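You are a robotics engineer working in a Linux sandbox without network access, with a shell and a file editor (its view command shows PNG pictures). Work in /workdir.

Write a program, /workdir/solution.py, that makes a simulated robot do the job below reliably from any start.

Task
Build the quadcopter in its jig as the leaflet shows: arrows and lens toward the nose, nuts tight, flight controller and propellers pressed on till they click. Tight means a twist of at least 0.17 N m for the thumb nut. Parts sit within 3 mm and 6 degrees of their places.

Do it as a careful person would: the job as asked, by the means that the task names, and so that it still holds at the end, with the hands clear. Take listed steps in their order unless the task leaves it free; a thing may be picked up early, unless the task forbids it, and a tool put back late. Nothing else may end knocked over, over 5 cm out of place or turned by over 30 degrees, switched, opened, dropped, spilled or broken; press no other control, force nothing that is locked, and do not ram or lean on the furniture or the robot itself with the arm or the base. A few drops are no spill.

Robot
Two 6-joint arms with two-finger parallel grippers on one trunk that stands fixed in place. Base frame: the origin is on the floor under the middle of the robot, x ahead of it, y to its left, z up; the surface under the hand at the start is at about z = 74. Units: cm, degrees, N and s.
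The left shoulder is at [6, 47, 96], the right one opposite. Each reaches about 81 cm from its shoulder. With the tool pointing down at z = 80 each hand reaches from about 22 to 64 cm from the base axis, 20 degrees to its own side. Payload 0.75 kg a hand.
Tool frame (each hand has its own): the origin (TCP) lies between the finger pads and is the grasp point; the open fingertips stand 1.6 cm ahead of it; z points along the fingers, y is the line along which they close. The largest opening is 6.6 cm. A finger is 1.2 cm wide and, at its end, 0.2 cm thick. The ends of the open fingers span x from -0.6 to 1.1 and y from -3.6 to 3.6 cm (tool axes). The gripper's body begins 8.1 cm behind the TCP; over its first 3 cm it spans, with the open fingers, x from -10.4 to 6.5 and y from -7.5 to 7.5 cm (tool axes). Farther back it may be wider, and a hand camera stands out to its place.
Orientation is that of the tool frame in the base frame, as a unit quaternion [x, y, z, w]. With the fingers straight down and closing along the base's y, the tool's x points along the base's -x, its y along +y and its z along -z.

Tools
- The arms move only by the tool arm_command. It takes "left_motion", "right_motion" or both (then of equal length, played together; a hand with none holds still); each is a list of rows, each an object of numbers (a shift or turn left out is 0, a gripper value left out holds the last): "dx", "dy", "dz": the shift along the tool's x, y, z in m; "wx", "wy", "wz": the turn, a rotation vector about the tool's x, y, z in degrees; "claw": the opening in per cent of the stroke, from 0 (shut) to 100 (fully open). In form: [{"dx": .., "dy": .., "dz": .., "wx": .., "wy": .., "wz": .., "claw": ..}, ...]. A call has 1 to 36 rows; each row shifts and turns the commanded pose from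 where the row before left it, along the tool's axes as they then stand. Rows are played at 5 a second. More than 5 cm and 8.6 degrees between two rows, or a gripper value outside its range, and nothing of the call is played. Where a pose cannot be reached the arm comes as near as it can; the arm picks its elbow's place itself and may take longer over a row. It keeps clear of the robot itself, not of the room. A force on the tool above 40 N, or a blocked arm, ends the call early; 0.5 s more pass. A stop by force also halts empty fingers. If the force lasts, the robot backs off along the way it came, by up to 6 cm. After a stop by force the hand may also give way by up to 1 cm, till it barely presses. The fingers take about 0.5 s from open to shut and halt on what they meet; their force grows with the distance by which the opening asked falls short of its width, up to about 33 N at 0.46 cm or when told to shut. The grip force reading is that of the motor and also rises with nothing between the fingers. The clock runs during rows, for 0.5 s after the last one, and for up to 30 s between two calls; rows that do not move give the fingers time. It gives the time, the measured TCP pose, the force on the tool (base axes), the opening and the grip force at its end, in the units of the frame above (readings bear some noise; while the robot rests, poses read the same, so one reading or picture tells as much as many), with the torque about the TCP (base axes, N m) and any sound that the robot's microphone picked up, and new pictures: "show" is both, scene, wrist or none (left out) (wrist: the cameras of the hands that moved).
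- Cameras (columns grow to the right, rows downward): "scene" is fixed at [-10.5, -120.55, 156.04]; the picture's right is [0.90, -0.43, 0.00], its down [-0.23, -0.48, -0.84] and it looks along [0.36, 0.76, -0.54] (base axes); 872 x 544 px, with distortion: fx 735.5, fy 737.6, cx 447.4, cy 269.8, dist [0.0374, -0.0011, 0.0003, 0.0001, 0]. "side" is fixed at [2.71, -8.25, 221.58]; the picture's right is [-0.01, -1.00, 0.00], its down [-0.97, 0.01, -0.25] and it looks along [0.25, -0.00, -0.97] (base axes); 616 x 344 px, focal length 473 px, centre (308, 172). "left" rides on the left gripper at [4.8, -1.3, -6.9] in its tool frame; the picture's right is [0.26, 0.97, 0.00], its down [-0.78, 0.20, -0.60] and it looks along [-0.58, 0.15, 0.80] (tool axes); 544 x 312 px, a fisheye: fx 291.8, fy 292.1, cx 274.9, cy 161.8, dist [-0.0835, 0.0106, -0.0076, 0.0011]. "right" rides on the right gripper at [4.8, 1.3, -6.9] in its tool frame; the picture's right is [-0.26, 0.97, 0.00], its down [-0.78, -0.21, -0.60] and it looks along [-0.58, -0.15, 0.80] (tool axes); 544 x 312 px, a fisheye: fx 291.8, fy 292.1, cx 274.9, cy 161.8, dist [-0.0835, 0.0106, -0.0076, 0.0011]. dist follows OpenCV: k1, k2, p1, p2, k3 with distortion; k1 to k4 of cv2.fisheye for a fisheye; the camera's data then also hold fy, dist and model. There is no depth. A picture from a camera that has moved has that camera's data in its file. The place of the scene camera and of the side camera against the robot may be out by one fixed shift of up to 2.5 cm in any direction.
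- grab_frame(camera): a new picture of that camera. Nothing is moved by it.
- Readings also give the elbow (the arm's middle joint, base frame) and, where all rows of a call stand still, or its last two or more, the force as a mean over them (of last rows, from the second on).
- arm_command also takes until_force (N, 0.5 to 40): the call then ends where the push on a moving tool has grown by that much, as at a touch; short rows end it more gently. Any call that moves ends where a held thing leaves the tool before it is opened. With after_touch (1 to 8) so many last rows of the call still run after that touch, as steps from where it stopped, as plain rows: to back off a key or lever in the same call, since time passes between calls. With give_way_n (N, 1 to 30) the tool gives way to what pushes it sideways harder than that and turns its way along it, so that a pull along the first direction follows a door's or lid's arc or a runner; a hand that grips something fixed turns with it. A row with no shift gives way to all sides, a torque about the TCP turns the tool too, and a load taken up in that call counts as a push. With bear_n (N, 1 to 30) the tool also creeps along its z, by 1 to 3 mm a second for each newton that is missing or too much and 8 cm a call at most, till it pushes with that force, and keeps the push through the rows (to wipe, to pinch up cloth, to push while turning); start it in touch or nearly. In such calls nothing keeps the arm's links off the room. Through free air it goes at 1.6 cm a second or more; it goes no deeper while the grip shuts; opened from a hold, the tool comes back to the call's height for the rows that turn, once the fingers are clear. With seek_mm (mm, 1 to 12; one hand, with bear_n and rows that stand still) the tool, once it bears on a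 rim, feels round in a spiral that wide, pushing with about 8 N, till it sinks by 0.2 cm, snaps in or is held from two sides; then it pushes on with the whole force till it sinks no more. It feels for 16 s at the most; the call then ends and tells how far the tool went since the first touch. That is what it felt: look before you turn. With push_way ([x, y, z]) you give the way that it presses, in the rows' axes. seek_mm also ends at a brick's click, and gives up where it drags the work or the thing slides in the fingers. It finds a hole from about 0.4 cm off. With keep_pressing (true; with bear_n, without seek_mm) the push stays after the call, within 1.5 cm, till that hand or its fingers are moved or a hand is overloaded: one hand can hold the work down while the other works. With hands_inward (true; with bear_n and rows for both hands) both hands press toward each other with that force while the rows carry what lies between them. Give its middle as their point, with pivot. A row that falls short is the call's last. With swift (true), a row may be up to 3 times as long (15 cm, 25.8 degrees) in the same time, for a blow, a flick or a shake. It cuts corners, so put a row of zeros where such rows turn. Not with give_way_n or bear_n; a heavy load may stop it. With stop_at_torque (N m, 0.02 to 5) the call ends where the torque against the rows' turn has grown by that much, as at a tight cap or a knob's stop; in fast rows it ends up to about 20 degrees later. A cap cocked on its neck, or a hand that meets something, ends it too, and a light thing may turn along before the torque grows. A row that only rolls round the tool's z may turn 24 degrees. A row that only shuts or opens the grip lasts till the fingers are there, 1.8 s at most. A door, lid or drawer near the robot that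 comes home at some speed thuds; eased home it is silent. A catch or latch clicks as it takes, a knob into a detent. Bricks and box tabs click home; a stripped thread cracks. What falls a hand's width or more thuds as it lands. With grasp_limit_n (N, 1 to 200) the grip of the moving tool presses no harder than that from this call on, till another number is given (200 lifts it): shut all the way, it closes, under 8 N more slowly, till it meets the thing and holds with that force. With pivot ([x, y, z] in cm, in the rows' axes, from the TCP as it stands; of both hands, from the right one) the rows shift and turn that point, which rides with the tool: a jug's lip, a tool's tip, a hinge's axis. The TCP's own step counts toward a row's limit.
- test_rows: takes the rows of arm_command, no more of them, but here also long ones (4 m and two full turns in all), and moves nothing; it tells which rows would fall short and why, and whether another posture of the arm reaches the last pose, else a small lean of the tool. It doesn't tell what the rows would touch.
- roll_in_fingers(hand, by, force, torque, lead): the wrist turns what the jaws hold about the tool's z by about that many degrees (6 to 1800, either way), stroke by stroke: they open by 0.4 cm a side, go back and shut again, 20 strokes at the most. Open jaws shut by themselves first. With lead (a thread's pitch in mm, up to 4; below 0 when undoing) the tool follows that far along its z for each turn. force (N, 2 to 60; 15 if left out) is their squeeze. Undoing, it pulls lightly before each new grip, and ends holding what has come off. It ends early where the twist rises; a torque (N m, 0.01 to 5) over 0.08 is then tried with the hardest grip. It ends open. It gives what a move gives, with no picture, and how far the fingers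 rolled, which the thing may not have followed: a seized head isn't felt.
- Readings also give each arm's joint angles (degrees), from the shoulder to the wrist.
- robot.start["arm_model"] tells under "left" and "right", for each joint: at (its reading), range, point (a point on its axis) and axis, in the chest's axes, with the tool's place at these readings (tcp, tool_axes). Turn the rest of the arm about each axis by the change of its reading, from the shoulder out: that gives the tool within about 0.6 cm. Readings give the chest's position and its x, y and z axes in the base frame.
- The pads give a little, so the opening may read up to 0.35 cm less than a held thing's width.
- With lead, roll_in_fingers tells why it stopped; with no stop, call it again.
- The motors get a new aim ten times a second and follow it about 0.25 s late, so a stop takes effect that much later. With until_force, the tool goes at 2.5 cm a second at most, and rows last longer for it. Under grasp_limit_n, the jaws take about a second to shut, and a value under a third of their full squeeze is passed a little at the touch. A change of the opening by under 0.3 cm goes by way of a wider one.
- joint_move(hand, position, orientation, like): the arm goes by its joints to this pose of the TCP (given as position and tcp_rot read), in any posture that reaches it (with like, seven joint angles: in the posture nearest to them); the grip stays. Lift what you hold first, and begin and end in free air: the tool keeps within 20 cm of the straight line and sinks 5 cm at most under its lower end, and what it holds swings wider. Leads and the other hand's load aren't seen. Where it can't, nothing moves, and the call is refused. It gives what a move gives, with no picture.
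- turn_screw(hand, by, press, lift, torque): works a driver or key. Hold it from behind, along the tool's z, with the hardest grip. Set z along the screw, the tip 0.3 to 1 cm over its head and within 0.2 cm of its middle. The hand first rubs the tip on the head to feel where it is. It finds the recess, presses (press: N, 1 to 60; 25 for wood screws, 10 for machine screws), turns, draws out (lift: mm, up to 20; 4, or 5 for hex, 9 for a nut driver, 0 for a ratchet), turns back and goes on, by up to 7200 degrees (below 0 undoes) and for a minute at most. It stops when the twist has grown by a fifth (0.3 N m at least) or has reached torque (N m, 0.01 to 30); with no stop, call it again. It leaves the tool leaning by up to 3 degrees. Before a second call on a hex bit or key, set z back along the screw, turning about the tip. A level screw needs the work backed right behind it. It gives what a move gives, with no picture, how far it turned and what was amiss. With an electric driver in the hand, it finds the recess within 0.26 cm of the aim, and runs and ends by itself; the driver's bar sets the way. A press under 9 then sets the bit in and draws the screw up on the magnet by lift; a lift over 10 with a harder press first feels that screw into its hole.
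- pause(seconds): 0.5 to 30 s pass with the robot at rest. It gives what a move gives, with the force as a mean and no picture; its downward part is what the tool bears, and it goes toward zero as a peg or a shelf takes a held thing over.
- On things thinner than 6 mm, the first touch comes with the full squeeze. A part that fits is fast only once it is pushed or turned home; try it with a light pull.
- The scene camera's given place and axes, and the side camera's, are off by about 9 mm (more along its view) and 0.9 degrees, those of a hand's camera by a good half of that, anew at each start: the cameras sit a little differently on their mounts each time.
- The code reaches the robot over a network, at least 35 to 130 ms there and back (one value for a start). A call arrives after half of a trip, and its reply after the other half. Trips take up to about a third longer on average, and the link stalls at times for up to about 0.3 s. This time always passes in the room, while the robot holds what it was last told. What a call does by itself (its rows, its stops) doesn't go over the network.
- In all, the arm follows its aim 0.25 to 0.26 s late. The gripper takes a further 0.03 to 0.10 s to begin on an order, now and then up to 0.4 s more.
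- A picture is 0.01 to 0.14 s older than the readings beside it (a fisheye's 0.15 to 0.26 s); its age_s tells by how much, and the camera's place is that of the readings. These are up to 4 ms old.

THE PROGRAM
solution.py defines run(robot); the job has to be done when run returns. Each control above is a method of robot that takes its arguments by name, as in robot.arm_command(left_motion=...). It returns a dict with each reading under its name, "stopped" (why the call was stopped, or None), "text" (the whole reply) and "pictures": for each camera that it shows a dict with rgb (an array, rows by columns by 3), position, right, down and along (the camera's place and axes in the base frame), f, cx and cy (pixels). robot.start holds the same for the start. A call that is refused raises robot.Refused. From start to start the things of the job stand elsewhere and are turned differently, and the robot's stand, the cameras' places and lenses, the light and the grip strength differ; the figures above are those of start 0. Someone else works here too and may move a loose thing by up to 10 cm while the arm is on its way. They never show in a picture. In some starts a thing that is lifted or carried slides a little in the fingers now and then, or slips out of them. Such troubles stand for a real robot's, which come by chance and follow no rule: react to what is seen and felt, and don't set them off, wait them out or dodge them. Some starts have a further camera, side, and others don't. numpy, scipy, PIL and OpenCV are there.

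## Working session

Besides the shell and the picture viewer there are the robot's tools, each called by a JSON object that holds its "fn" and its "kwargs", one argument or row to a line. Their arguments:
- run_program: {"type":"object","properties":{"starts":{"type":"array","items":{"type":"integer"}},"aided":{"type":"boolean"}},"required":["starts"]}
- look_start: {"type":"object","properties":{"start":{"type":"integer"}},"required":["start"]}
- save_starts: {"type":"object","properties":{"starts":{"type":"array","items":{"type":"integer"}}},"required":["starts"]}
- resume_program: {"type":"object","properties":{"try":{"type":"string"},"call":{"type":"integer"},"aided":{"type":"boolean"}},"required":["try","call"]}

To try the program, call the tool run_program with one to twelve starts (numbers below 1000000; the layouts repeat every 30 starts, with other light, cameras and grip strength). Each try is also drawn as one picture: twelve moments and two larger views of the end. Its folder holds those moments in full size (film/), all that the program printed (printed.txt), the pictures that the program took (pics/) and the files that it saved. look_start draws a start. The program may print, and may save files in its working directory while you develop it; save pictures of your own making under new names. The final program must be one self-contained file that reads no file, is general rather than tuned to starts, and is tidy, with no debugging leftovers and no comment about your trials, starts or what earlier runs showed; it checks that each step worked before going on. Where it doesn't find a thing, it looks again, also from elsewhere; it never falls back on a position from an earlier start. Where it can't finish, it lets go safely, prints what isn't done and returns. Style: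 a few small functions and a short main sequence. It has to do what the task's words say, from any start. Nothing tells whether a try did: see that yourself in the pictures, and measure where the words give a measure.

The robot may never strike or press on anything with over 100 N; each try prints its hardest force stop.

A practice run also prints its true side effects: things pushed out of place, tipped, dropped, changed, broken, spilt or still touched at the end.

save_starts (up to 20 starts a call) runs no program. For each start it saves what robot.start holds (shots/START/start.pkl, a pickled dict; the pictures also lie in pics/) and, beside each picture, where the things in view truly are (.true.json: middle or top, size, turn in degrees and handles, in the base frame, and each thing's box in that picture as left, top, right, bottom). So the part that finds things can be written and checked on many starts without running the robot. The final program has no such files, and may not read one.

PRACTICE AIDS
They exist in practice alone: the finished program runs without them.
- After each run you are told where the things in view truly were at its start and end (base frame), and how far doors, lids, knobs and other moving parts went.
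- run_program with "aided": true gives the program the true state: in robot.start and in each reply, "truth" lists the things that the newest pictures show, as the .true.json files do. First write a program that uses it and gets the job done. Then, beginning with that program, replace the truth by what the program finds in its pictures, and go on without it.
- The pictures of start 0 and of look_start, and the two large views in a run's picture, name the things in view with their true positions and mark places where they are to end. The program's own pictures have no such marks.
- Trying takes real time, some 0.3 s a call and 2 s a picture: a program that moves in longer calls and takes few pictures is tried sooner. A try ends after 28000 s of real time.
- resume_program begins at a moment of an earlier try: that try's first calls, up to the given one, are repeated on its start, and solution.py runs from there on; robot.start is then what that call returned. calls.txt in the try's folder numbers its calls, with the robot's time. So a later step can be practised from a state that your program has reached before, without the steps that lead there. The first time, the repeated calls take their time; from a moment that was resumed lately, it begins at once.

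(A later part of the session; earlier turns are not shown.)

```bash
cd /workdir; cat src/i_grips.py
```

```text
# ---------------------------------------------------------------- choosing a grip

class Hold:
    """Where the fingers may take a part: between which heights, how wide it is there, and from which sides.

    Only a fine hold will do for mounting it.
    """

    def __init__(self, tip, top, width, azimuths, x=0.0, slides=(0,), leans=(0,), cost=0.0, fine=True):
        self.tip, self.top, self.width, self.x, self.cost, self.fine = tip, top, width, x, cost, fine
        self.ways = list(itertools.product(azimuths, TILTS, leans, slides))

    def tool(self, azimuth, tilt, lean, slide):
        """The tool's pose in the part's frame."""
        R = rot('x', lean) @ rot('y', 180 - tilt)
        lowest = min((R @ (x, y, FINGERTIP))[2] for x in (-0.08, 0.88) for y in (-self.width / 2, self.width / 2))
        pad = R @ (PAD_MIDDLE, 0, FINGERTIP - (self.top - self.tip) / 2)
        return flat(self.x, 0, 0, azimuth) @ pose((slide - pad[0], -pad[1], self.tip - lowest), R)


FINGERTIP, PAD_MIDDLE = 1.65, 0.28
ALL_ROUND, ACROSS, ASKEW = range(0, 360, 15), (0, 180), (15, -15, 28, -28, 165, -165, 152, -152)
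LEANS = (9, -9, 16, -16, 23, -23)
TILTS = (0, 7, -7, 13, -13, 19, -19, 24, -24, 29, -29, 34, -34, 39, -39, 43, 46)
ON_TABLE = dict(arm=pose((0, 0, 0.3), rot('y', -6.75)))
HOLDS = dict(
    arm=[Hold(0.05, 0.5, 1.4, ACROSS, x=0.3), Hold(0.05, 0.5, 1.4, ACROSS, x=-1.1, cost=2),
         Hold(0.7, 2.27, 2.74, ALL_ROUND, x=MOTOR, fine=False)],
    board=[Hold(0.38, 1.15, 3.7, ACROSS, slides=(0, 0.9, -0.9)), Hold(0.38, 1.15, 3.7, (90, 270), cost=2)],
    controller=[Hold(0.25, 1.2, 3.6, (0, 90, 180, 270), slides=(0, 0.8, -0.8))],
    camera=[Hold(1.45, 2.8, 2.4, ACROSS), Hold(1.2, 2.8, 2.4, ACROSS, leans=LEANS, cost=3, fine=False)],
    spacer=[Hold(1.4, 2.6, 1.28, ALL_ROUND)],
    plate=[Hold(0.38, 1.17, 2.48, ALL_ROUND)],
    nut=[Hold(0.42, 1.6, 2.16, ALL_ROUND)],
    propeller=[Hold(0.25, 1.33, 1.58, ACROSS), Hold(0.88, 1.33, 1.58, ACROSS, cost=4, fine=False),
               Hold(0.25, 1.33, 1.58, ACROSS, leans=LEANS, cost=3, fine=False),
               Hold(0.25, 1.33, 1.58, ASKEW, leans=(0, 12, -12, 23, -23), cost=6, fine=False),
               Hold(0.25, 1.33, 1.58, (42, -42, 138, -138), leans=(12, -12, 23, -23), cost=16, fine=False)])


class Grip:
    """A hand's hold on a part; tool is the tool's pose in the part's frame."""

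    def __init__(self, hand, tool, width, cost=0.0, fine=False):
        self.hand, self.tool, self.width, self.cost, self.fine = hand, tool, width, cost, fine


def grips_of(bench, kind):
    """All grips on a kind of part. After a setback chance has a say in their cost, so that another one is tried."""
    return [Grip(hand, hold.tool(azimuth, tilt, lean, slide), hold.width,
                 hold.cost + abs(tilt) / 6 + abs(lean) / 3 + abs(slide) + bench.random.uniform(0, 3 * bench.setbacks), hold.fine)
            for hand in bench.hands for hold in HOLDS[kind] for azimuth, tilt, lean, slide in hold.ways]


def finger_room(tool, width, bodies):
    """The room beside a part of this width for each finger; 0 where the hand doesn't fit."""
    if clearance(move(tool, BODY), bodies, 1.0) < 0.9:
        return 0.0
    for gap in (1.0, 0.7, 0.45, 0.25):
        points = [move(lifted(tool, 0.15 + up), gripper_points(width + 2 * way)[:len(FINGERS)] + (shift, 0, 0))
                  for up, way, shift in ((0, gap, gap / 3), (0, gap, -gap / 3), (0, 0, 0), (1, gap, 0))]
        if clearance(np.concatenate(points), bodies, 0.3) > 0.02:
            return gap
    return 0.0


class Holding:
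    """What each grip costs with a part at each of some poses, given as (cost, pose), and lifted off them."""

    def __init__(self, grips, places, lift, bodies, usable=True):
        self.grips, self.poses, self.bodies = grips, np.array([T for _, T in places]), bodies
        self.costs, self.checked, self.rooms = np.full((len(places), len(grips)), np.inf), set(), {}
        for hand in {grip.hand for grip in grips}:
            own = np.flatnonzero(np.array([grip.hand is hand for grip in grips]) & usable)
            for batch in np.array_split(own, len(own) * len(places) // 30000 + 1) if len(own) else ():
                tools = self.poses[:, None] @ np.array([grips[k].tool for k in batch])
                self.costs[:, batch] = np.maximum(hand.strain(tools), hand.strain(lifted(tools, lift)))
        self.costs += np.array([cost for cost, _ in places])[:, None] + [grip.cost / 2 for grip in grips]

    @property
    def least(self):
        return self.costs.min(0)

    def cheapest(self):
        while not self.final(self.least.argmin()):
            pass
        return self.least.min()

    def final(self, k, place=None):
        """Whether a grip's cost allows for the room around the part yet; from now on it does."""
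        place = self.costs[:, k].argmin() if place is None else place
        if (place, k) in self.checked:
            return True
        tool, width = self.poses[place] @ self.grips[k].tool, self.grips[k].width
        key = width, (tool + 1e-6).round(2).tobytes()
        if key not in self.rooms:
            self.rooms[key] = finger_room(tool, width, self.bodies)
        self.costs[place, k] += 3 * (1 - self.rooms[key]) ** 2 if self.rooms[key] else np.inf
        self.checked.add((place, k))
        return False


def plan_direct(sources, targets):
    """The cheapest way from one of the sources to one of the targets: cost, both their numbers, grip and goal."""
    while True:
        starts, ends = (np.array([holding.least for holding in holdings]) for holdings in (sources, targets))
        totals = starts.min(0) + ends.min(0)
        k = totals.argmin()
        i, j = starts[:, k].argmin(), ends[:, k].argmin()
        if totals[k] == np.inf or (sources[i].final(k) and targets[j].final(k)):
            return totals[k], i, j, sources[i].grips[k], targets[j].poses[targets[j].costs[:, k].argmin()]


def plan_relay(source, target, spots, bodies):
    """The cheapest spot to set a part down on for a new grip: cost, the first grip and that spot."""
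    legs = []
    for end in (source, target):
        usable = np.flatnonzero(end.least < np.inf)
        if not len(usable) or not spots:
            return np.inf, None, None
        legs.append((end, usable, Holding([end.grips[k] for k in usable], spots, 4, bodies)))
    while True:
        costs = [middle.costs + end.least[usable] for end, usable, middle in legs]
        totals = costs[0].min(1) + costs[1].min(1)
        spot = totals.argmin()
        chosen = [cost[spot].argmin() for cost in costs]
        if totals[spot] == np.inf or all(end.final(usable[k]) and middle.final(k, spot) for (end, usable, middle), k in zip(legs, chosen)):
            return totals[spot], legs[0][2].grips[chosen[0]], spots[spot][1]


def free_spots(bench, thing, bodies):
    """Poses on the bare table or the jig's board with room for a part, as (cost, pose)."""
    ground = np.max([plan_of(*body)[0] for body in bodies], axis=0)
    inside = cv2.erode(bench.bare.astype(np.uint8), np.ones((9, 9))) > 0
    rest, spots = ON_TABLE.get(thing.kind, np.eye(4)), []
    outline = move(rest, surface(thing.model, 0.6))
    for level in (0, BOARD):
        room = cv2.distanceTransform((inside & (abs(ground - level) < 0.02)).astype(np.uint8), cv2.DIST_L2, 3) * CELL
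        places = cell_centres()[::10, ::10][room[::10, ::10] > 1.2]
        places = places[norm(places - bench.jig.T[:2, 3], axis=1) < 38]
        for yaw in range(0, 360, 15 if len(KINDS[thing.kind].yaws) > 1 else 60):
            least = room[cells_of(places[:, None] + (outline @ rot('z', yaw).T)[:, :2])].min(1)
            spots += [(0.3 * max(3 - near, 0) ** 2 + level + norm(place - bench.jig.T[:2, 3]) / 40,
                       flat(*place, TABLE + level, yaw) @ rest) for place, near in zip(places, least) if near > 0.7]
    return spots


# ---------------------------------------------------------------- the places of the parts

class Seat:
    """A part's place in the jig. The part meets its guide at entry above that, and slides travel down it."""

    def __init__(self, name, x, y, z, yaw=0, entry=None, travel=None, turns=(0,), carrier=None):
        self.name, self.T, self.turns, self.carrier = name, flat(x, y, z, yaw), turns, carrier
        self.entry = entry or POST_TOP - z
        self.travel = travel or self.entry

    def goals(self, jig):
        unlike_leaflet = 9 if 'propeller' in self.name else 0
        return [(unlike_leaflet * (turn % 180 > 0), jig @ self.T @ flat(0, 0, 0, turn)) for turn in self.turns]


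# In the leaflet's order. A part that sits on a carrier clicks onto it.
STEPS = [
    [Seat('silver arm' if a == b else 'orange arm', POST * a, POST * b, DECK, np.degrees(np.arctan2(b, a))) for a, b in CORNERS],
    [Seat('power board', 0, 0, DECK + 0.5)],
    [Seat('flight controller', 0, 0, DECK + 1.65, entry=0.4, carrier='board')],
    [Seat('camera', -5.215, 0, DECK, entry=1.0)],
    [Seat('spacer', POST * a, POST * b, DECK + 0.75, turns=ALL_ROUND) for a, b in CORNERS],
    [Seat('top plate', 0, 0, DECK + 3.35, turns=(0, 90, 180, 270))],
    [Seat('nut', POST * a, POST * b, DECK + 3.6, travel=0.24, turns=ALL_ROUND) for a, b in CORNERS],
    [Seat('white propeller' if a == b else 'orange propeller', 9 * a, 9 * b, DECK + 2.48, -45 * a * b, entry=1.05, travel=0.95,
          turns=ALL_ROUND, carrier='arm') for a, b in CORNERS]]
SEATS = [seat for step in STEPS for seat in step]
```

```bash
cd /workdir; cat src/j_moves.py src/k_job.py
```

```text
# ---------------------------------------------------------------- picking up and setting down

HELD_DOUBT = np.array([0.12, 0.05, 0.12, 1.0, 2.5, 1.0])


def distance(A, B, model):
    """The most that any point of a model moves between two poses."""
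    corners = model.ends[:, 0]
    return norm(move(A, corners) - move(B, corners), axis=1).max()


def see_load(bench, hand, view, fresh=False):
    """Finds how a fresh load lies in the fingers, or whether one has slid since; gives how far it has."""
    thing, tool = hand.load, view.T @ inv(hand.camera)
    pads, fits = tool @ pose((PAD_MIDDLE, 0, 1.1)), []
    for scale, reach, handicap in ((0.01, 2, 0.2 * fresh), (1, 12, 0.1), (4, 36, 0.25)):
        fit = Fit(view, [(thing.model, tool @ hand.held)], pads, scale * HELD_DOUBT, bench.bodies(thing), reach, 2.0)
        fits.append((fit.score - handicap, fit))
        if scale == 1 and max(fits[0][1].score, fit.score) > 0.55:
            break
    merit, fit = max(fits, key=lambda item: item[0])
    print('    load', [round(f.score, 2) for _, f in fits], fit.count, to_vector(inv(pads) @ fit.T).round(2))  #D
    before = hand.held
    if merit > 0.2:
        hand.held = inv(tool) @ fit.T @ inv(pads) @ tool @ hand.held
    thing.T = tool @ hand.held
    return distance(before, hand.held, thing.model)


def see_thing(bench, hand, thing, reach):
    before = thing.T  #D
    fit = observe(thing, hand.look(), bench.bodies(thing), reach)
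    print('    see', thing.name, round(fit.score, 2), fit.count, to_vector(inv(before) @ thing.T).round(2))  #D
    return fit.score


def pick(bench, thing, grip):
    """Takes a thing with a grip, looking at it on the way in."""
    hand, planned = grip.hand, thing.T
    above = (hand.reach(lifted(backed(planned @ grip.tool, back), up)) for back, up in ((6, 0), (4, 0), (2, 2), (0, 3)))
    bench.go(hand, next((q for q in above if q is not None), None), OPEN)
    thing.doubt = KINDS[thing.kind].doubt
    if see_thing(bench, hand, thing, 24) < 0.35:
        raise Lost(thing, 'is not where it was')
    room = finger_room(thing.T @ grip.tool, grip.width, bench.bodies(thing))
    if not room or hand.reach(thing.T @ grip.tool) is None:
        raise Mishap(f'the {thing.name} needs another grip')
    hand.line(lifted(thing.T @ grip.tool, 2.0), opening=grip.width + 2 * max(room - 0.15, 0.25))
    if see_thing(bench, hand, thing, 10) < 0.35:
        raise Lost(thing, 'is not under the fingers')
    hand.close_in(thing.T @ grip.tool)
    if see_thing(bench, hand, thing, 8) < 0.3:
        raise Lost(thing, 'is not between the fingers')
    held = inv(hand.T) @ thing.T
    hand.fingers(0)
    print('    opening', hand.opening, 'held', to_vector(grip.tool @ held).round(2))  #D
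    if abs(hand.opening - grip.width + 0.1) > 0.35:
        hand.fingers(grip.width + 2 * room)
        raise Lost(thing, 'was missed')
    thing.source = thing.T
    hand.load, hand.width, hand.held = thing, grip.width, pose((0, inv(grip.tool)[1, 3] - held[1, 3], 0)) @ held
    draw_up(bench, hand)
    see_load(bench, hand, hand.look(), fresh=True)


def load_pose(hand):
    return hand.T @ hand.held


def draw_up(bench, hand):
    """Lifts the hand straight up, and its load clear of the posts."""
    x, y, z = move(inv(bench.jig.T), load_pose(hand)[:3, 3]) if hand.load else (0, 0, np.inf)
    hand.line(lifted(hand.T, max(2.5, (POST_TOP + 1 - z) * (max(abs(x), abs(y)) < 4))))


def lower(hand, goal, height):
    """Steps the load down to a height over a pose; gives how far off that it ends."""
    hand.step(lifted(goal, height) @ inv(hand.held), steady=True)
    miss = (load_pose(hand) - lifted(goal, height))[:3, 3]
    print('    lower %.2f' % height, (10 * miss).round(1), hand.reply[f'{hand.side}_contact_force'])  #D
    return miss


def descend(hand, goal, depths):
    """Lowers the load to ever greater depths under a pose for as long as it follows; gives the depth reached."""
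    for depth in depths:
        lag = lower(hand, goal, -depth)[2]
        if lag > (0.26 if depth < 1 else 0.6):
            break
    return depth - lag


def carry(bench, hand, goal, height):
    """Brings the load to a height over its goal, and looks how it lies in the fingers then."""
    for _ in range(3):
        bench.go(hand, hand.reach(lifted(goal, height) @ inv(hand.held)))
        view = hand.look()
        if see_load(bench, hand, view) < 0.5:
            break
    return view


def open_up(bench, hand, thing):
    """Takes back any push, and opens the fingers round a thing as far as there is room."""
    hand.relax()
    hand.fingers(hand.opening + 2 * np.clip(finger_room(hand.T, hand.opening, bench.bodies(thing)), 0.3, 0.55))


def let_go(bench, hand, thing):
    if hand.load:
        thing.T, hand.load = load_pose(hand), None
    thing.doubt = KINDS[thing.kind].doubt
    open_up(bench, hand, thing)
    hand.line(lifted(hand.T, 3.5))


def set_down(bench, hand, spot):
    thing = hand.load
    carry(bench, hand, spot, 2.5)
    hand.step(lifted(spot, 1.0) @ inv(hand.held))
    descend(hand, spot, (-0.2, 0.15, 0.4, 0.65))
    let_go(bench, hand, thing)
    if see_thing(bench, hand, thing, 12) < 0.35:
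        raise Lost(thing, 'is not where it was put')


# ---------------------------------------------------------------- mounting a part

PLAY = dict(board=(0.08, 0.08, 0.04, 0.3, 0.3, 1), arm=(0.12, 0.12, 0.08, 0.5, 0.4, 2))
PITCH, THREAD, NUT_WIDTH = 0.07, 0.42, HOLDS['nut'][0].width
FREE_TWIST, LEAST_TWIST = 0.08, 0.17


def see_goal(bench, view, seat, goal):
    """A goal as this picture shows it: by the jig, and by the seat's carrier, since that has some play."""
    built = [thing for thing in bench.things if thing.mounted and thing.kind not in ('arm', 'propeller')]
    fit = Fit(view, [thing.body for thing in built], bench.jig.T, (0.15, 0.15, 0.1, 0.2, 0.2, 0.3), bench.bodies(*built), 8)
    print('    jig', round(fit.score, 2), fit.count, to_vector(inv(bench.jig.T) @ fit.T).round(2))  #D
    shift = fit.T @ inv(bench.jig.T) if fit.score > 0.35 else np.eye(4)
    if seat.carrier:
        carrier = min((thing for thing in bench.things if thing.mounted and thing.kind == seat.carrier),
                      key=lambda thing: norm((thing.T - goal)[:2, 3]))
        T = shift @ carrier.T
        fit = Fit(view, [(carrier.model, T)], T, PLAY[seat.carrier], bench.bodies(carrier), 14, 2.0)
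        print('    carrier', round(fit.score, 2), fit.count, to_vector(inv(T) @ fit.T).round(2))  #D
        shift = fit.T @ inv(carrier.T) if fit.score > 0.35 else shift
    return shift @ goal


def line_up(bench, hand, seat, goal, drifts):
    """Rehearses the way down just above the guide and notes the hand's drift; gives the guide's mouth as seen."""
    mouth = lifted(see_goal(bench, carry(bench, hand, goal, seat.entry + 1.4), seat, goal), seat.entry)
    for _ in range(2):
        aim = pose(-np.mean(drifts, 0)) @ mouth
        hand.step(lifted(aim, 1.4) @ inv(hand.held))
        drifts.append(lower(hand, aim, 0.35))
        view = hand.look()
        see_load(bench, hand, view)
        mouth = lifted(see_goal(bench, view, seat, goal), seat.entry)
    return mouth


def feel_mouth(hand, mouth, drift):
    """Touches the guide beside its middle. A picture errs most along its line of sight, so the mouth is moved that way."""
    aim = pose(0.3 * unit(hand.T[:3, 1] * (1, 1, 0)) - drift) @ mouth
    hand.step(lifted(aim, 0.85) @ inv(hand.held))
    depth = descend(hand, aim, (0.35, 0.6, 0.85)) + drift[2]
    sight = (load_pose(hand) - hand.T @ hand.camera)[:3, 3]
    print('   mouth lies deeper by', round(depth, 2))  #D
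    return pose(-depth * np.r_[np.clip(0.7 * sight[:2] / sight[2], -0.8, 0.8), 1]) @ mouth if depth < 0.55 else mouth


def insert(bench, hand, seat, goal):
    """Gets the load onto its guide by light touches round the mouth, and down it; gives the pose that it has reached."""
    depths = [0.37] + [depth for depth in (0.7, 1.5, 2.5, 3.5) if depth < seat.travel - 0.1] + [seat.travel + 0.3]
    drifts = [np.zeros(3)]
    for attempt in range(48):
        if attempt % 8 == 0:
            mouth = feel_mouth(hand, line_up(bench, hand, seat, goal, drifts), np.mean(drifts, 0))
        offset = rot('z', 137.5 * attempt) @ (0.032 * attempt ** 0.5, 0, 0) - np.mean(drifts, 0) * (1, 1, 0)
        aim = pose(offset) @ mouth @ flat(0, 0, 0, 0.15 * attempt ** 0.5 * np.sin(attempt))
        hand.step(lifted(aim, 0.85) @ inv(hand.held))
        depth = descend(hand, aim, depths)
        print('   attempt', attempt, 'offset', (10 * (aim - mouth)[:2, 3]).round(1), 'depth', round(depth, 2))  #D
        if (seat.carrier and hand.clicked) or depth > max(0.13, min(0.7 * seat.travel, seat.travel - 0.15) if seat.carrier else seat.travel - 0.2):
            return lifted(aim, -seat.travel)
    raise Mishap(f'the {seat.name} does not go on')


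def click_on(bench, hand, seat, goal):
    """Puts the load on its carrier and presses it ever harder till it clicks."""
    hand.sounds = ''
    try:
        reached = insert(bench, hand, seat, goal)
        for depth in (0.6, 0.9, 1.2, 1.6, 2.0):
            if not hand.clicked:
                lower(hand, reached, -depth)
    except Mishap:
        if not hand.clicked:
            raise
    if not hand.clicked:
        raise Mishap(f'the {seat.name} does not click')


def longest_arc(bench, hand, nut, seated, tool):
    """The longest run of yaws through which a hand can turn a nut clockwise, with the tool at this pose to it."""
    yaws, points = np.arange(360, -360, -5), gripper_points(NUT_WIDTH + 0.7)
    tools = np.array([seated @ flat(0, 0, 0, yaw) @ tool for yaw in yaws])
    free = np.minimum(hand.margins(tools), hand.margins(lifted(tools, 2.5))).min(-1) > 3
    for k in np.flatnonzero(free[:72]):
        free[k::72] = clearance(move(tools[k], points), bench.bodies(nut), 0.3) > 0.1
    yaws = max(np.split(yaws, np.flatnonzero(~(free[1:] & free[:-1])) + 1), key=len)
    return yaws[len(yaws) // 16::3][:19] if len(yaws) > 1 else np.zeros(1)


def turn(hand, axis, tool, yaws):
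    """Turns what the fingers hold through some yaws, following its thread; gives the twist at the end."""
    hand.follow(backward(hand.side, np.array([axis @ flat(0, 0, PITCH * yaw / 360, yaw) @ tool for yaw in yaws])), swift=True)
    way = hand.T[:3, 2]
    return np.dot(hand.reply[f'{hand.side}_wrist_torque'], way) / way[2]


def start_nut(bench, hand, seat, goal):
    """Puts a nut on its post and turns it till its thread has caught."""
    yaws = longest_arc(bench, hand, hand.load, goal, inv(hand.held))
    goal = goal @ flat(0, 0, 0, yaws[0])
    insert(bench, hand, seat, goal)
    nut, axis = hand.load, lifted(flat(*load_pose(hand)[:3, 3], yaw_of(goal)), -0.2)
    nut.T, hand.load = lifted(goal, THREAD), None
    turn(hand, axis, inv(hand.held), yaws - yaws[0])
    let_go(bench, hand, nut)


def take_nut(bench, hand, nut, seated, tool):
    """Grips a nut on its post with the tool at this pose to its seat; gives the nut's pose."""
    bench.go(hand, hand.reach(lifted(seated @ tool, 2.3)), NUT_WIDTH + 1)
    nut.T, nut.doubt = flat(*nut.T[:3, 3], yaw_of(seated)), np.diag(np.square([0.1, 0.1, 0.05, 0.1, 0.1, 0.01]))
    if see_thing(bench, hand, nut, 14) < 0.3:
        raise Lost(nut, 'has come off its post')
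    axis = flat(*nut.T[:2, 3], max(nut.T[2, 3], seated[2, 3]), yaw_of(seated))
    hand.close_in(axis @ tool, 0.2)
    hand.fingers(0)
    return axis


def tighten(bench, nut, seated):
    """Screws a nut down stroke by stroke, till the twist has twice been high enough above that of its free run."""
    ways = [(hand, tool, longest_arc(bench, hand, nut, seated, tool))
            for hand in bench.hands for tool in (HOLDS['nut'][0].tool(0, tilt, 0, 0) for tilt in TILTS if abs(tilt) < 40)]
    hand, tool, yaws = max(ways, key=lambda way: np.log(len(way[2])) - tilt_of(way[1]) / 35)
    if len(yaws) < 3:
        raise Unfinished('a nut is out of reach')
    twists, stroke = [FREE_TWIST] * 4, yaws[0] - yaws[-1]
    print('   strokes', hand.side, round(tilt_of(tool)), stroke)  #D
    for _ in range(9 * 360 // stroke):
        axis, slips = take_nut(bench, hand, nut, seated, flat(0, 0, 0, yaws[0]) @ tool), 0
        n = len(twists)  #D
        for piece in np.array_split(yaws[1:], (len(yaws) + 1) // 3):
            twists.append(turn(hand, lifted(axis, -0.1 - PITCH * yaws[0] / 360), tool, piece))
            rises = twists - np.minimum(np.median(twists), FREE_TWIST + 0.04)
            tight, slips = (rises > LEAST_TWIST + 0.01).sum() > 1, slips + (slips > 0 or rises[-1] > 0.12)
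            if tight or slips > 2 or hand.opening < NUT_WIDTH - 0.3:
                break
        print('    stroke z %.2f' % (nut.T[2, 3] - seated[2, 3]), np.round(twists[n:], 2), hand.opening)  #D
        open_up(bench, hand, nut)
        hand.step(lifted(hand.T, 1.8))
        if tight:
            return hand
        nut.T = lifted(nut.T, max(-PITCH * stroke / 360, seated[2, 3] - nut.T[2, 3]))
    raise Lost(nut, 'does not come tight')


def check_seat(bench, hand, thing, seat, goal):
    """Makes sure by a picture that a part sits in its place."""
    view = hand.look()
    thing.T = seen = see_goal(bench, view, seat, goal)
    thing.doubt = np.diag(np.square([0.15, 0.15, 0.15, 1.5, 1.5, 3]))
    fit = observe(thing, view, bench.bodies(thing))
    off = to_vector(inv(seen) @ thing.T)
    print('   check', thing.name, round(fit.score, 2), fit.count, off.round(2))  #D
    if seat.carrier: return  #D
    if fit.score < 0.3 or norm(off[:3]) > 0.45 or norm(off[3:5]) > 6:
        raise Lost(thing, 'does not sit in its place')


def note_done(bench, thing, seat, goal):
    thing.T, thing.mounted, bench.setbacks = goal, True, 0
    bench.filled.append(SEATS.index(seat))


def screw_down(bench, nut, seat, goal):
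    check_seat(bench, tighten(bench, nut, goal), nut, seat, goal)
    note_done(bench, nut, seat, goal)


def mount(bench, hand, seat, goal):
    """Fits the load to its seat."""
    thing = hand.load
    checkpoint(bench, 'picked ' + thing.name)  #D
    if thing.kind == 'nut':
        start_nut(bench, hand, seat, goal)
        screw_down(bench, thing, seat, goal)
    elif seat.carrier:
        click_on(bench, hand, seat, goal)
        hand.load = None
        note_done(bench, thing, seat, goal)
        let_go(bench, hand, thing)
        check_seat(bench, hand, thing, seat, goal); thing.T = goal  #D
    else:
        insert(bench, hand, seat, goal)
        let_go(bench, hand, thing)
        check_seat(bench, hand, thing, seat, goal)
        note_done(bench, thing, seat, goal)


# ---------------------------------------------------------------- the job

def taking(bench, grips, thing, coming=()):
    return Holding(grips, [(0, thing.T)], 3, [*bench.bodies(thing), *coming])


def seating(bench, grips, seat):
    return Holding(grips, seat.goals(bench.jig.T), seat.entry + 1.5, bench.bodies(*loose(bench)), [grip.fine for grip in grips])


def relay(bench, thing, seats, coming=()):
    """Moves a part to a free spot from which it can go straight to one of some seats; tells whether there is one."""
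    grips, bodies = grips_of(bench, thing.kind), [*bench.bodies(thing), *coming]
    source, spots = taking(bench, grips, thing), free_spots(bench, thing, bodies)
    for seat in (seat for seat in seats if seat.name == thing.name):
        cost, grip, spot = plan_relay(source, seating(bench, grips, seat), spots, bodies)
        if cost < np.inf:
            print('  relay', thing.name, thing.T[:2, 3].round(1), round(cost, 1), grip.hand.side, round(tilt_of(grip.tool)), to_vector(spot).round(1))  #D
            pick(bench, thing, grip)
            set_down(bench, grip.hand, spot)
            return True
    return False


def bring_out(bench):
    """Moves a part that the growing quadcopter would hem in; tells whether there was one."""
    coming = [(MODELS[seat.name], bench.jig.T @ seat.T) for seat in SEATS]
    for thing in (thing for thing in loose(bench) if thing.kind != 'arm'):
        grips = grips_of(bench, thing.kind)
        now, later = taking(bench, grips, thing).cheapest(), taking(bench, grips, thing, coming).cheapest()
        if later > max(now + 1, 5) and relay(bench, thing, SEATS, coming):
            return True
    return False


def in_the_way(bench, thing, grip, goal):
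    """The loose parts that a part, or the hand on it, would meet at its goal."""
    points = np.r_[move(goal, surface(thing.model, 0.7)), move(goal @ grip.tool, gripper_points(grip.width + 1))]
    return [other for other in loose(bench) if other is not thing and clearance(points, [other.body], 1, 0) < 0.5]


def advance(bench, seats):
    """Makes the next move toward filling some seats."""
    for nut, seat in itertools.product(loose(bench, 'nut'), seats):
        if seat.name == 'nut' and norm((nut.T - lifted(bench.jig.T @ seat.T, THREAD / 2))[:3, 3]) < 0.6:
            return screw_down(bench, nut, seat, bench.jig.T @ seat.T)
    if not bench.filled and bring_out(bench):
        return
    grips, plans = grips_of(bench, seats[0].name.split()[-1]), []
    for name in dict.fromkeys(seat.name for seat in seats if loose(bench, seat.name)):
        things, own = loose(bench, name), [seat for seat in seats if seat.name == name]
        cost, i, j, grip, goal = plan_direct([taking(bench, grips, thing) for thing in things],
                                             [seating(bench, grips, seat) for seat in own])
        plans.append((cost, things[i], own[j], grip, goal))
    if not plans:
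        raise Mishap(f'no {seats[0].name} is to be seen')
    cost, thing, seat, grip, goal = min(plans, key=lambda plan: plan[0])
    if cost == np.inf:
        if not any(relay(bench, thing, seats) for thing in loose(bench) if thing.name in {seat.name for seat in seats}):
            raise Mishap(f'no way was found to bring a {seat.name} to its place')
        return
    if any(relay(bench, other, SEATS, [(thing.model, goal)]) for other in in_the_way(bench, thing, grip, goal)):
        return
    print('  mount', thing.name, thing.T[:2, 3].round(1), round(cost, 1), grip.hand.side, round(tilt_of(grip.tool)), to_vector(inv(bench.jig.T) @ goal).round(1))  #D
    pick(bench, thing, grip)
    mount(bench, grip.hand, seat, goal)


def put_aside(bench, hand):
    """Sets the load down on the handiest free spot, or else where it came from."""
    thing = hand.load
    draw_up(bench, hand)
    bodies = bench.bodies(thing)
    spots = Holding([Grip(hand, inv(hand.held), hand.width)], [*free_spots(bench, thing, bodies), (20, thing.source)], 4, bodies)
    set_down(bench, hand, spots.poses[spots.costs.argmin()] if spots.cheapest() < np.inf else thing.source)


def free_hands(bench):
    """Leaves both hands empty and above the work."""
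    for hand in bench.hands:
        if hand.load:
            put_aside(bench, hand)
        elif hand.T[2, 3] < TABLE + 11:
            hand.relax()
            hand.fingers(hand.opening + 0.7)
            hand.line(lifted(hand.T, 5))


def find_again(bench, thing):
    """Looks for a lost part round its last place and on the open seats."""
    away = norm(cell_centres() - thing.middle[:2], axis=2)
    views, thing.doubt = [], np.diag(np.square([0.4, 0.4, 0.4, 5, 5, 6]))
    guesses = [Thing(thing.name, lifted(bench.jig.T @ seat.T, THREAD / 2))
               for k, seat in enumerate(SEATS) if seat.name == thing.name and k not in bench.filled]
    scan(bench, (away < 11) & (cell_centres()[..., 0] > 24), views, 1.8)
    find(bench, views, away < 17, [thing, *guesses])


def recover(bench, seats):
    """Gets ready to go on after a mishap."""
    free_hands(bench)
    while bench.lost:
        find_again(bench, bench.lost.pop())
    if bench.setbacks % 4 == 0 or any(name == seat.name for name in missing(bench, PARTS) for seat in seats):
        survey(bench)


def fill(bench, step):
    """Fills the seats of one step of the leaflet, and gets over mishaps on the way."""
    troubled = False
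    while seats := [seat for seat in step if SEATS.index(seat) not in bench.filled]:
        try:
            if troubled:
                recover(bench, seats)
            troubled = False
            checkpoint(bench, f'ready {len(bench.filled)}')  #D
            advance(bench, seats)
        except Mishap as mishap:
            print('Trying again:', mishap)
            if isinstance(mishap, Lost) and not mishap.thing.mounted:
                bench.things.remove(mishap.thing)
                bench.lost.append(mishap.thing)
            troubled, bench.setbacks = True, bench.setbacks + 1
            checkpoint(bench, f'MISHAP {mishap}')  #D
            if bench.setbacks > 9:
                raise Unfinished(mishap) from mishap


def withdraw(bench):
    for _ in range(3):
        try:
            free_hands(bench)
            for hand in sorted(bench.hands, key=lambda hand: hand.parked):
                bench.park(hand)
            return
        except Mishap as mishap:
            print('Trying again:', mishap)


def run(robot):
    bench = Bench(robot)
    try:
        survey(bench, [view for hand in bench.hands for view in learn_arm(bench, hand)])
        for step in STEPS:
            fill(bench, step)
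    except (Unfinished, Mishap) as trouble:
        print(f'Stopped, as {trouble}. Not mounted:', ', '.join(seat.name for k, seat in enumerate(SEATS) if k not in bench.filled))
    withdraw(bench)
```

```bash
cd /workdir; cat src/f_space.py src/g_survey.py src/h_parts.py
```

```text
# ---------------------------------------------------------------- keeping clear

@lru_cache(maxsize=64)
def surface(model, spacing):
    """Points spread over a model's faces."""
    points = []
    for solid in model.solids:
        for corners in solid.points[solid.faces]:
            n = int(norm(corners - np.roll(corners, 1, 0), axis=1).max() / spacing * 2) + 1
            points.append(np.array([(i, j, n - i - j) for i in range(n + 1) for j in range(n + 1 - i)]) @ corners / n)
    points = np.concatenate(points)
    return points[np.unique(np.rint(points / spacing), axis=0, return_index=True)[1]]


GRIPPER = Model(box(-2.6, 3.1, -7.5, 7.5, -10.5, -7.8, 'black'), box(-10.5, -2, -3.1, 3.1, -14, -9.5, 'black'),
                box(-3.5, 3.5, -3.5, 3.5, -23, -10.5, 'black'),
                Solid([(x, y, z) for x, z in ((3, -7.6), (5.2, -6.2), (6.7, -7.5), (5.5, -9.5)) for y in (-2.6, 2.6)], 'black'))
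TRUNK_EDGE = np.array([18, 88])  # x and z
BODY = surface(GRIPPER, 1.1)
FINGERS = np.r_[surface(Model(*fingers_model(0.02).solids[::2]), 0.35), surface(Model(*fingers_model(0.02).solids[1::2]), 0.7)]


def gripper_points(opening):
    return np.r_[FINGERS + np.sign(FINGERS[:, 1:2]) * (0, opening / 2, 0), BODY]


def clearance(points, bodies, enough=3.0, floor=TABLE):
    """The least distance of some points from the table, the robot's trunk and some bodies."""
    least = min(enough, points[:, 2].min() - floor, (points[:, ::2] - TRUNK_EDGE).max(1).min())
    for model, T in bodies:
        local = move(inv(T), points)
        local = local[((local > model.low - least) & (local < model.high + least)).all(1)] if least > 0 else local[:0]
        for solid, centre, radius in zip(model.solids, model.centres, model.radii) if len(local) else ():
            near = local[norm(local - centre, axis=1) < radius + least]
            if len(near):
                least = min(least, (near @ solid.planes[:, :3].T + solid.planes[:, 3]).max(1).min())
    return least


def raised(hand, q, height):
    """The posture with the tool higher up and drawn in as far as that needs."""
    T = lifted(forward(hand.side, q), height)
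    inward = unit((SHOULDERS[hand.side] - T[:3, 3]) * (1, 1, 0))
    postures = (backward(hand.side, pose(inward * way) @ T) for way in (0, height / 3, height))
    return next((p for p in postures if p[2] > min(q[2], 30) - 1 and p[4] > 5), q - (0, height, 0, 0, 0, 0))


def route(hand, goal, bodies, points):
    """Postures that lead to the goal with as much room as its two ends leave."""
    def room(q):
        return clearance(move(hand.pose(q), points), bodies)

    def worst(path):
        steps = [np.linspace(a, b, int(abs(b - a).max() / 2.5) + 3)[1:-1] for a, b in itertools.pairwise(path)]
        return min(room(q) - min(3.0, *(near + 0.2 * norm(q - end) for end, near in ends)) for q in np.concatenate(steps))

    ends, tried = [(q, room(q)) for q in (hand.q, goal)], []
    for up, down in ((0, 0), (4, 0), (0, 4), (4, 4), (8, 8), (14, 14), (22, 22)):
        path = [hand.q] + [raised(hand, q, height) for q, height in ((hand.q, up), (goal, down)) if height] + [goal]
        tried.append((worst(path), path[1:]))
        if tried[-1][0] > -0.3:
            break
    return max(tried, key=lambda item: item[0])[1]


def viewpoints(hand, point, distances, leans=(0, 20, 40), swings=(0,), rolls=range(-180, 180, 30)):
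    """Postures in which the camera sees a point past the fingers, with their distance and lean."""
    sight = inv(pose(hand.camera[:3, 3], rot('y', -22)))
    bearing = np.degrees(np.arctan2(*(np.asarray(point) - SHOULDERS[hand.side])[1::-1]))
    for distance, lean, swing, roll in itertools.product(distances, leans, swings, rolls):
        R = rot('z', bearing + swing) @ rot('y', 180 - lean) @ rot('z', roll)
        q = hand.reach(pose(point - distance * R[:, 2], R) @ sight)
        if q is not None:
            yield q, distance, lean


# ---------------------------------------------------------------- learning the arms' errors and the table

UNEXPLORED = (Model(box(20, 95, -75, 75, 0, 7, 'table'),
                    Solid([(x, y, z) for x, z in ((60, 0), (70, 30), (95, 30), (95, 0)) for y in (-45, 45)], 'white')),
              flat(0, 0, TABLE))


class Kind:
    """How things of one kind lie about: their yaws, the doubt in their pose, and by which turns they may topple."""

    def __init__(self, yaws, doubt=(0.3, 0.3, 0.15, 1, 1, 6), rest=np.eye(4), foot=(0, 0, 0), step=1, falls=()):
        self.yaws, self.doubt, self.rest, self.foot, self.step, self.falls = yaws, doubt, rest, foot, step, falls


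ANY_YAW, SQUARE = range(0, 360, 8), range(-16, 17, 2)
FIXED, ROUND = (0.3, 0.3, 0.02, 0.1, 0.1, 3), (0.3, 0.3, 0.15, 1, 1, 0.01)
KINDS = dict(
    jig=Kind(SQUARE), leaflet=Kind(SQUARE, FIXED, step=3), rack=Kind(SQUARE, FIXED, step=2), rail=Kind(SQUARE, FIXED, step=2),
    arm=Kind(range(0, 360, 4), (0.3, 0.3, 0.6, 6, 4, 3), pose((0, 0, 0.6), rot('y', -4.5)), (MOTOR, 0, 0),
             falls=rot('y', -4) @ rot('x', [92, -92])),
    propeller=Kind(range(0, 180, 4), (0.3, 0.3, 0.15, 3, 4, 3), step=2),
    board=Kind(ANY_YAW), controller=Kind(ANY_YAW), plate=Kind(range(0, 90, 6)),
    camera=Kind(ANY_YAW, (0.3, 0.3, 0.15, 1, 1, 12), falls=rot('y', [90])),
    spacer=Kind([0], ROUND, falls=rot('y', [90])), nut=Kind([0], ROUND, falls=rot('y', [48, 90])))


class Thing:
    def __init__(self, name, T):
        self.name, self.model, self.T, self.source = name, MODELS[name], T, T
        self.kind, self.fixed, self.mounted = name.split()[-1], name in ('jig', 'leaflet', 'rack', 'rail'), name == 'jig'
        self.reset_doubt()

    def reset_doubt(self):
        self.doubt = np.diag(np.maximum(KINDS[self.kind].doubt, self.toppled * np.array([0.3, 0.3, 0.3, 6, 6, 0])) ** 2)

    @property
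    def toppled(self):
        return self.T[2, 2] < 0.9

    @property
    def body(self):
        return self.model, self.T

    @property
    def middle(self):
        return move(self.T, (self.model.low + self.model.high) / 2)


class Bench:
    """The two hands and all that is known to be on the table. filled tells what is in each seat, by its number."""

    def __init__(self, robot):
        self.hands = [Hand(robot, side) for side in ('left', 'right')]
        self.jig, self.things, self.filled, self.bare = None, [], {}, np.zeros(CELLS, bool)
        self.lost, self.doubted, self.setbacks, self.random = [], [], 0, np.random.default_rng(0)

    def bodies(self, *without):
        return [thing.body for thing in self.things if thing not in without] or [UNEXPLORED]

    def go(self, hand, goal, opening=None):
        """Takes a hand to a posture, with the other one out of the way."""
        if goal is None:
            raise Mishap('a pose is out of reach')
        other = self.hands[hand is self.hands[0]]
        if not other.parked:
            self.park(other)
        self.travel(hand, goal, opening)

    def travel(self, hand, goal, opening=None):
        points = gripper_points(OPEN if opening is not None else hand.opening)
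        if hand.load:
            points = np.r_[points, move(hand.held, surface(hand.load.model, 0.7))]
        hand.follow(route(hand, goal, self.bodies(hand.load), points), opening=opening, swift=not hand.load)
        hand.jump(hand.aim)
        hand.parked = False

    def park(self, hand):
        self.travel(hand, np.array([35 if hand.side == 'left' else -35, -15, 110, 0, 70, 0.0]))
        hand.parked = True

    def clear_viewpoints(self, hand, point, *args, **options):
        points, bodies = gripper_points(OPEN), self.bodies()
        return [item for item in viewpoints(hand, point, *args, **options)
                if clearance(move(hand.pose(item[0]), points), bodies) > 2]

    def look_at(self, hand, point, distance):
        """A picture of a point from about this distance, as steep and as soon as can be had."""
        options = self.clear_viewpoints(hand, point, distance * np.array([1, 1.2, 1.5]), leans=(10, 25, 40, 50))
        if options:
            costs = [abs(q - hand.q).max() / 8 + far + lean / 2 + 20 * (abs(q - hand.q).max() < 10) for q, far, lean in options]
            self.go(hand, options[np.argmin(costs + self.random.uniform(0, 5, len(costs)))][0], OPEN)
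            return hand.look()


def calibrate(bench):
    """Finds the errors of both arms, and the jig's place, that explain all sightings of the jig."""
    def residuals(x):
        jig, found = inv(flat(x[0], x[1], TABLE, x[2])), []
        for hand, errors in zip(bench.hands, x[3:].reshape(2, -1) * ERROR_DOUBT):
            hand.errors = errors
            found += [weight @ to_vector(jig @ hand.camera_at(raw) @ seen) for raw, seen, weight in hand.sightings]
        return np.concatenate([x[3:], *found])

    start = np.r_[bench.jig.T[:2, 3], yaw_of(bench.jig.T), *(hand.errors / ERROR_DOUBT for hand in bench.hands)]
    x = least_squares(residuals, start, loss='soft_l1', f_scale=3, max_nfev=25, ftol=1e-4).x
    bench.jig.T = flat(x[0], x[1], TABLE, x[2])
    residuals(x)


def sight_jig(bench, hand, view):
    """Looks for the jig in a picture and, if it is there, notes how it lies to the camera."""
    def guesses():
        if bench.jig:
            yield bench.jig.T
        for _, T in Mosaic([view]).search(MODELS['jig'], np.eye(4), range(-12, 13, 4), np.ones(CELLS), 2, step=3):
            yield T

    for T in guesses():
        for reach, spread in ((36, 2.5), (14, 1.0), (6, 0.5)):
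            fit = Fit(view, [(MODELS['jig'], T)], T, spread * np.array([1, 1, 1, 2, 2, 2]), reach=reach)
            T = fit.T
        if fit.score > 0.45 and fit.count > 150:
            bench.jig = bench.jig or Thing('jig', T)
            doubt = 4 * fit.doubt + np.diag(np.array([0.03, 0.03, 0.03, 0.06, 0.06, 0.06]) ** 2)
            hand.sightings.append((view.raw, inv(view.T) @ T, np.linalg.cholesky(inv(doubt)).T))
            return True
    return False


def learn_arm(bench, hand):
    """Views the jig from many postures to learn where the hand truly is; gives the pictures."""
    views, way = [], np.sign(SHOULDERS[hand.side][1])
    for y in (0, -10, 10):
        middle = bench.jig.T[:3, 3] if bench.jig else np.array([48, 4 * way, TABLE])
        views.append(bench.look_at(hand, middle + (0, way * y, 0), 34))
        if views[-1] and sight_jig(bench, hand, views[-1]):
            break
    else:
        raise Unfinished('the jig was not found')
    calibrate(bench)
    options = bench.clear_viewpoints(hand, bench.jig.T[:3, 3], (22, 30, 42), (10, 30, 50), (-35, 0, 35), range(-150, 151, 60))
    postures, chosen = np.array([q for q, _, _ in options]), [hand.q]
    for _ in range(9):
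        apart = norm((postures[:, None] - chosen) / (20, 15, 25, 30, 30, 130), axis=2).min(1)
        chosen.append(postures[apart.argmax()])
    for q in sorted(chosen[1:], key=lambda q: q[5] * np.sign(-hand.q[5] or 1)):
        bench.go(hand, q, OPEN)
        views.append(hand.look())
        if sight_jig(bench, hand, views[-1]):
            calibrate(bench)
    if len(hand.sightings) < 5:
        raise Unfinished('the jig was not seen well enough')
    return [view for view in views if view]


def learn_arms(bench):
    views = [(hand, view) for hand in bench.hands for view in learn_arm(bench, hand)]
    return [hand.locate(view) for hand, view in views]


# ---------------------------------------------------------------- finding the parts

FIXTURES = ['leaflet', 'rack', 'rail']
PARTS = (['orange arm', 'silver arm', 'orange propeller', 'white propeller'] * 2 + ['spacer', 'nut'] * 4
         + ['power board', 'flight controller', 'camera', 'top plate'])
VIEW_DOUBT, NUDGE = (np.diag(np.square(doubt)) for doubt in ((0.15, 0.15, 0.1, 0.2, 0.2, 0.3), (1, 1, 0.1, 0.2, 0.2, 0.3)))


def observe(thing, view, others, reach=10):
    """Corrects a thing's pose from a picture that shows it, with a wider search if it fits badly; gives the score."""
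    fit = Fit(view, [thing.body], thing.T, thing.doubt + VIEW_DOUBT, others, reach, 2.0)
    if fit.score < 0.45 and reach > 10:
        wide = Fit(view, [thing.body], thing.T, thing.doubt + NUDGE, others, 2 * reach, 2.0)
        fit = wide if wide.score > max(fit.score + 0.15, 0.45) else fit
    if fit.score > 0.33 and fit.count > 20:
        thing.T, thing.doubt = flat(*fit.T[:2, 3], TABLE, yaw_of(fit.T)) if thing.fixed else fit.T, 3 * fit.doubt
    return fit.score


def confirm(thing, views, others):
    """Fits a thing to the pictures that show it best and tells how well they bear it out."""
    corners = move(thing.T, surface(thing.model, thing.model.radii.max() / 3))
    corners = corners[corners[:, 2] < corners[:, 2].min() + 8]

    def worth(view):
        way = view.T[:3, 3] - corners.mean(0)
        return view.sees(view.pixels(corners)).mean() ** 2 * unit(way)[2] / norm(way)

    best = [view for view in sorted(views, key=worth)[-4:] if worth(view) > 0.003][::-1]
    scores = sorted(observe(thing, view, others) for view in best)
    return np.mean(scores[-2:]) if scores else 0.0


def resting(model, R):
    """The pose of a model that lies on the ground, turned this way."""
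    return pose((0, 0, -(model.ends @ R[2]).min()), R)


def candidates(mosaic, name, allowed, count, toppled):
    """Places where the mosaic may show a thing of this name, as (score, thing)."""
    kind, model = KINDS[name.split()[-1]], MODELS[name]
    for rest, yaws in [(kind.rest, kind.yaws), *((resting(model, R), range(0, 360, 6)) for R in kind.falls if toppled)]:
        for score, T in mosaic.search(model, rest, yaws, allowed, count, kind.step):
            yield score, Thing(name, lifted(T, min(mosaic.ground[cells_of(move(T, kind.foot))], 1.3)))


def identify(bench, mosaic, views, names, allowed, guesses=()):
    """Finds the things named in some pictures, by the mosaic or among some guesses, and adds them to the bench."""
    names, taken, found = list(names), np.zeros(CELLS, bool), []
    options = [item for name in dict.fromkeys(names)
               for item in candidates(mosaic, name, allowed & (mosaic.ground < 1.5), 2 * names.count(name) + 1, bench.setbacks > 0)]
    options += [(0.7, thing) for thing in guesses if thing.name in names]
    ranked = [(score * confirm(thing, views, bench.bodies()) ** 2 * (1 - 0.15 * thing.toppled), thing) for score, thing in options]
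    for merit, thing in sorted(ranked, key=lambda item: -item[0]):
        area = plan_of(*thing.body)[1] >= 0
        known = any(other.name == thing.name and norm(other.middle - thing.middle) < 1.2 for other in bench.things)
        covered = (taken | (mosaic.ground > 1.5) & (thing not in guesses))[area]
        thing.merit = merit,  #D
        if merit > 0.1 and thing.name in names and not known and covered.sum() < 0.3 * len(covered):
            taken |= area
            names.remove(thing.name)
            found.append(thing)
        elif merit > 0.05 and thing.name in names and covered.sum() < 0.3 * len(covered):  #D
            print('    rejected', thing.name, round(merit, 2), thing.middle.round(1))  #D
    print('   found', [(t.name, round(float(t.merit[0]), 2), t.middle.round(1).tolist(), round(tilt_of(t.T))) for t in found], 'missing', names)  #D
    for thing in found:
        mosaic.explain(*thing.body)
    bench.things += found


def missing(bench, names):
    return list((Counter(names) - Counter(thing.name for thing in bench.things)).elements())


def scan(bench, area, views, enough):
    """Adds pictures to some views till each place of an area has been seen well enough."""
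    places = on_table(cell_centres()[::15, ::15][area[::15, ::15]])
    lack = np.full(len(places), float(enough)) - sum(sight(view, places)[1] for view in views)
    for hand in sorted(bench.hands, key=lambda hand: hand.parked):
        while len(todo := places[(lack > 0) & (places[:, 1] * np.sign(SHOULDERS[hand.side][1]) > -4)]):
            crowds = norm(todo[:, None] - todo, axis=2) < 12
            point = todo[crowds[(crowds.sum(1) - 0.4 * norm(todo - hand.T[:3, 3], axis=1)).argmax()]].mean(0)
            lack -= 0.4 * enough * (norm(places - point, axis=1) < max(8, norm(todo - point, axis=1).min() + 3))
            if view := bench.look_at(hand, point, 28):
                views.append(view)
                lack -= sight(view, places)[1]


def find(bench, views, area, guesses=()):
    """Looks in some pictures of an area for all that is missing."""
    mosaic = Mosaic(views)
    for thing in bench.things:
        mosaic.explain(*thing.body)
    if fixtures := missing(bench, FIXTURES):
        identify(bench, mosaic, views, fixtures, area)
    identify(bench, mosaic, views, missing(bench, PARTS), area, guesses)
    bench.bare[area] = mosaic.bare()[area]


def loose(bench, name=None):
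    return [thing for thing in bench.things if not (thing.fixed or thing.mounted) and name in (None, thing.name)]


def survey(bench, views=()):
    """Scans all that the hands can reach and finds the loose parts anew; scans again if some are missing."""
    places = cell_centres()
    beyond = np.minimum(*(norm(places - shoulder[:2], axis=2) for shoulder in SHOULDERS.values())) - 75
    beyond, views = np.max([beyond, 25 - places[..., 0], abs(places[..., 1]) - 64], axis=0), list(views)
    for enough in (0.9, 2.2):
        scan(bench, beyond < 0, views, enough)
        guesses = [Thing(thing.name, thing.T) for thing in loose(bench)]
        bench.things = [thing for thing in bench.things if thing.fixed or thing.mounted] or [bench.jig]
        find(bench, views, beyond < 6, guesses)
        if not missing(bench, PARTS):
            break
```

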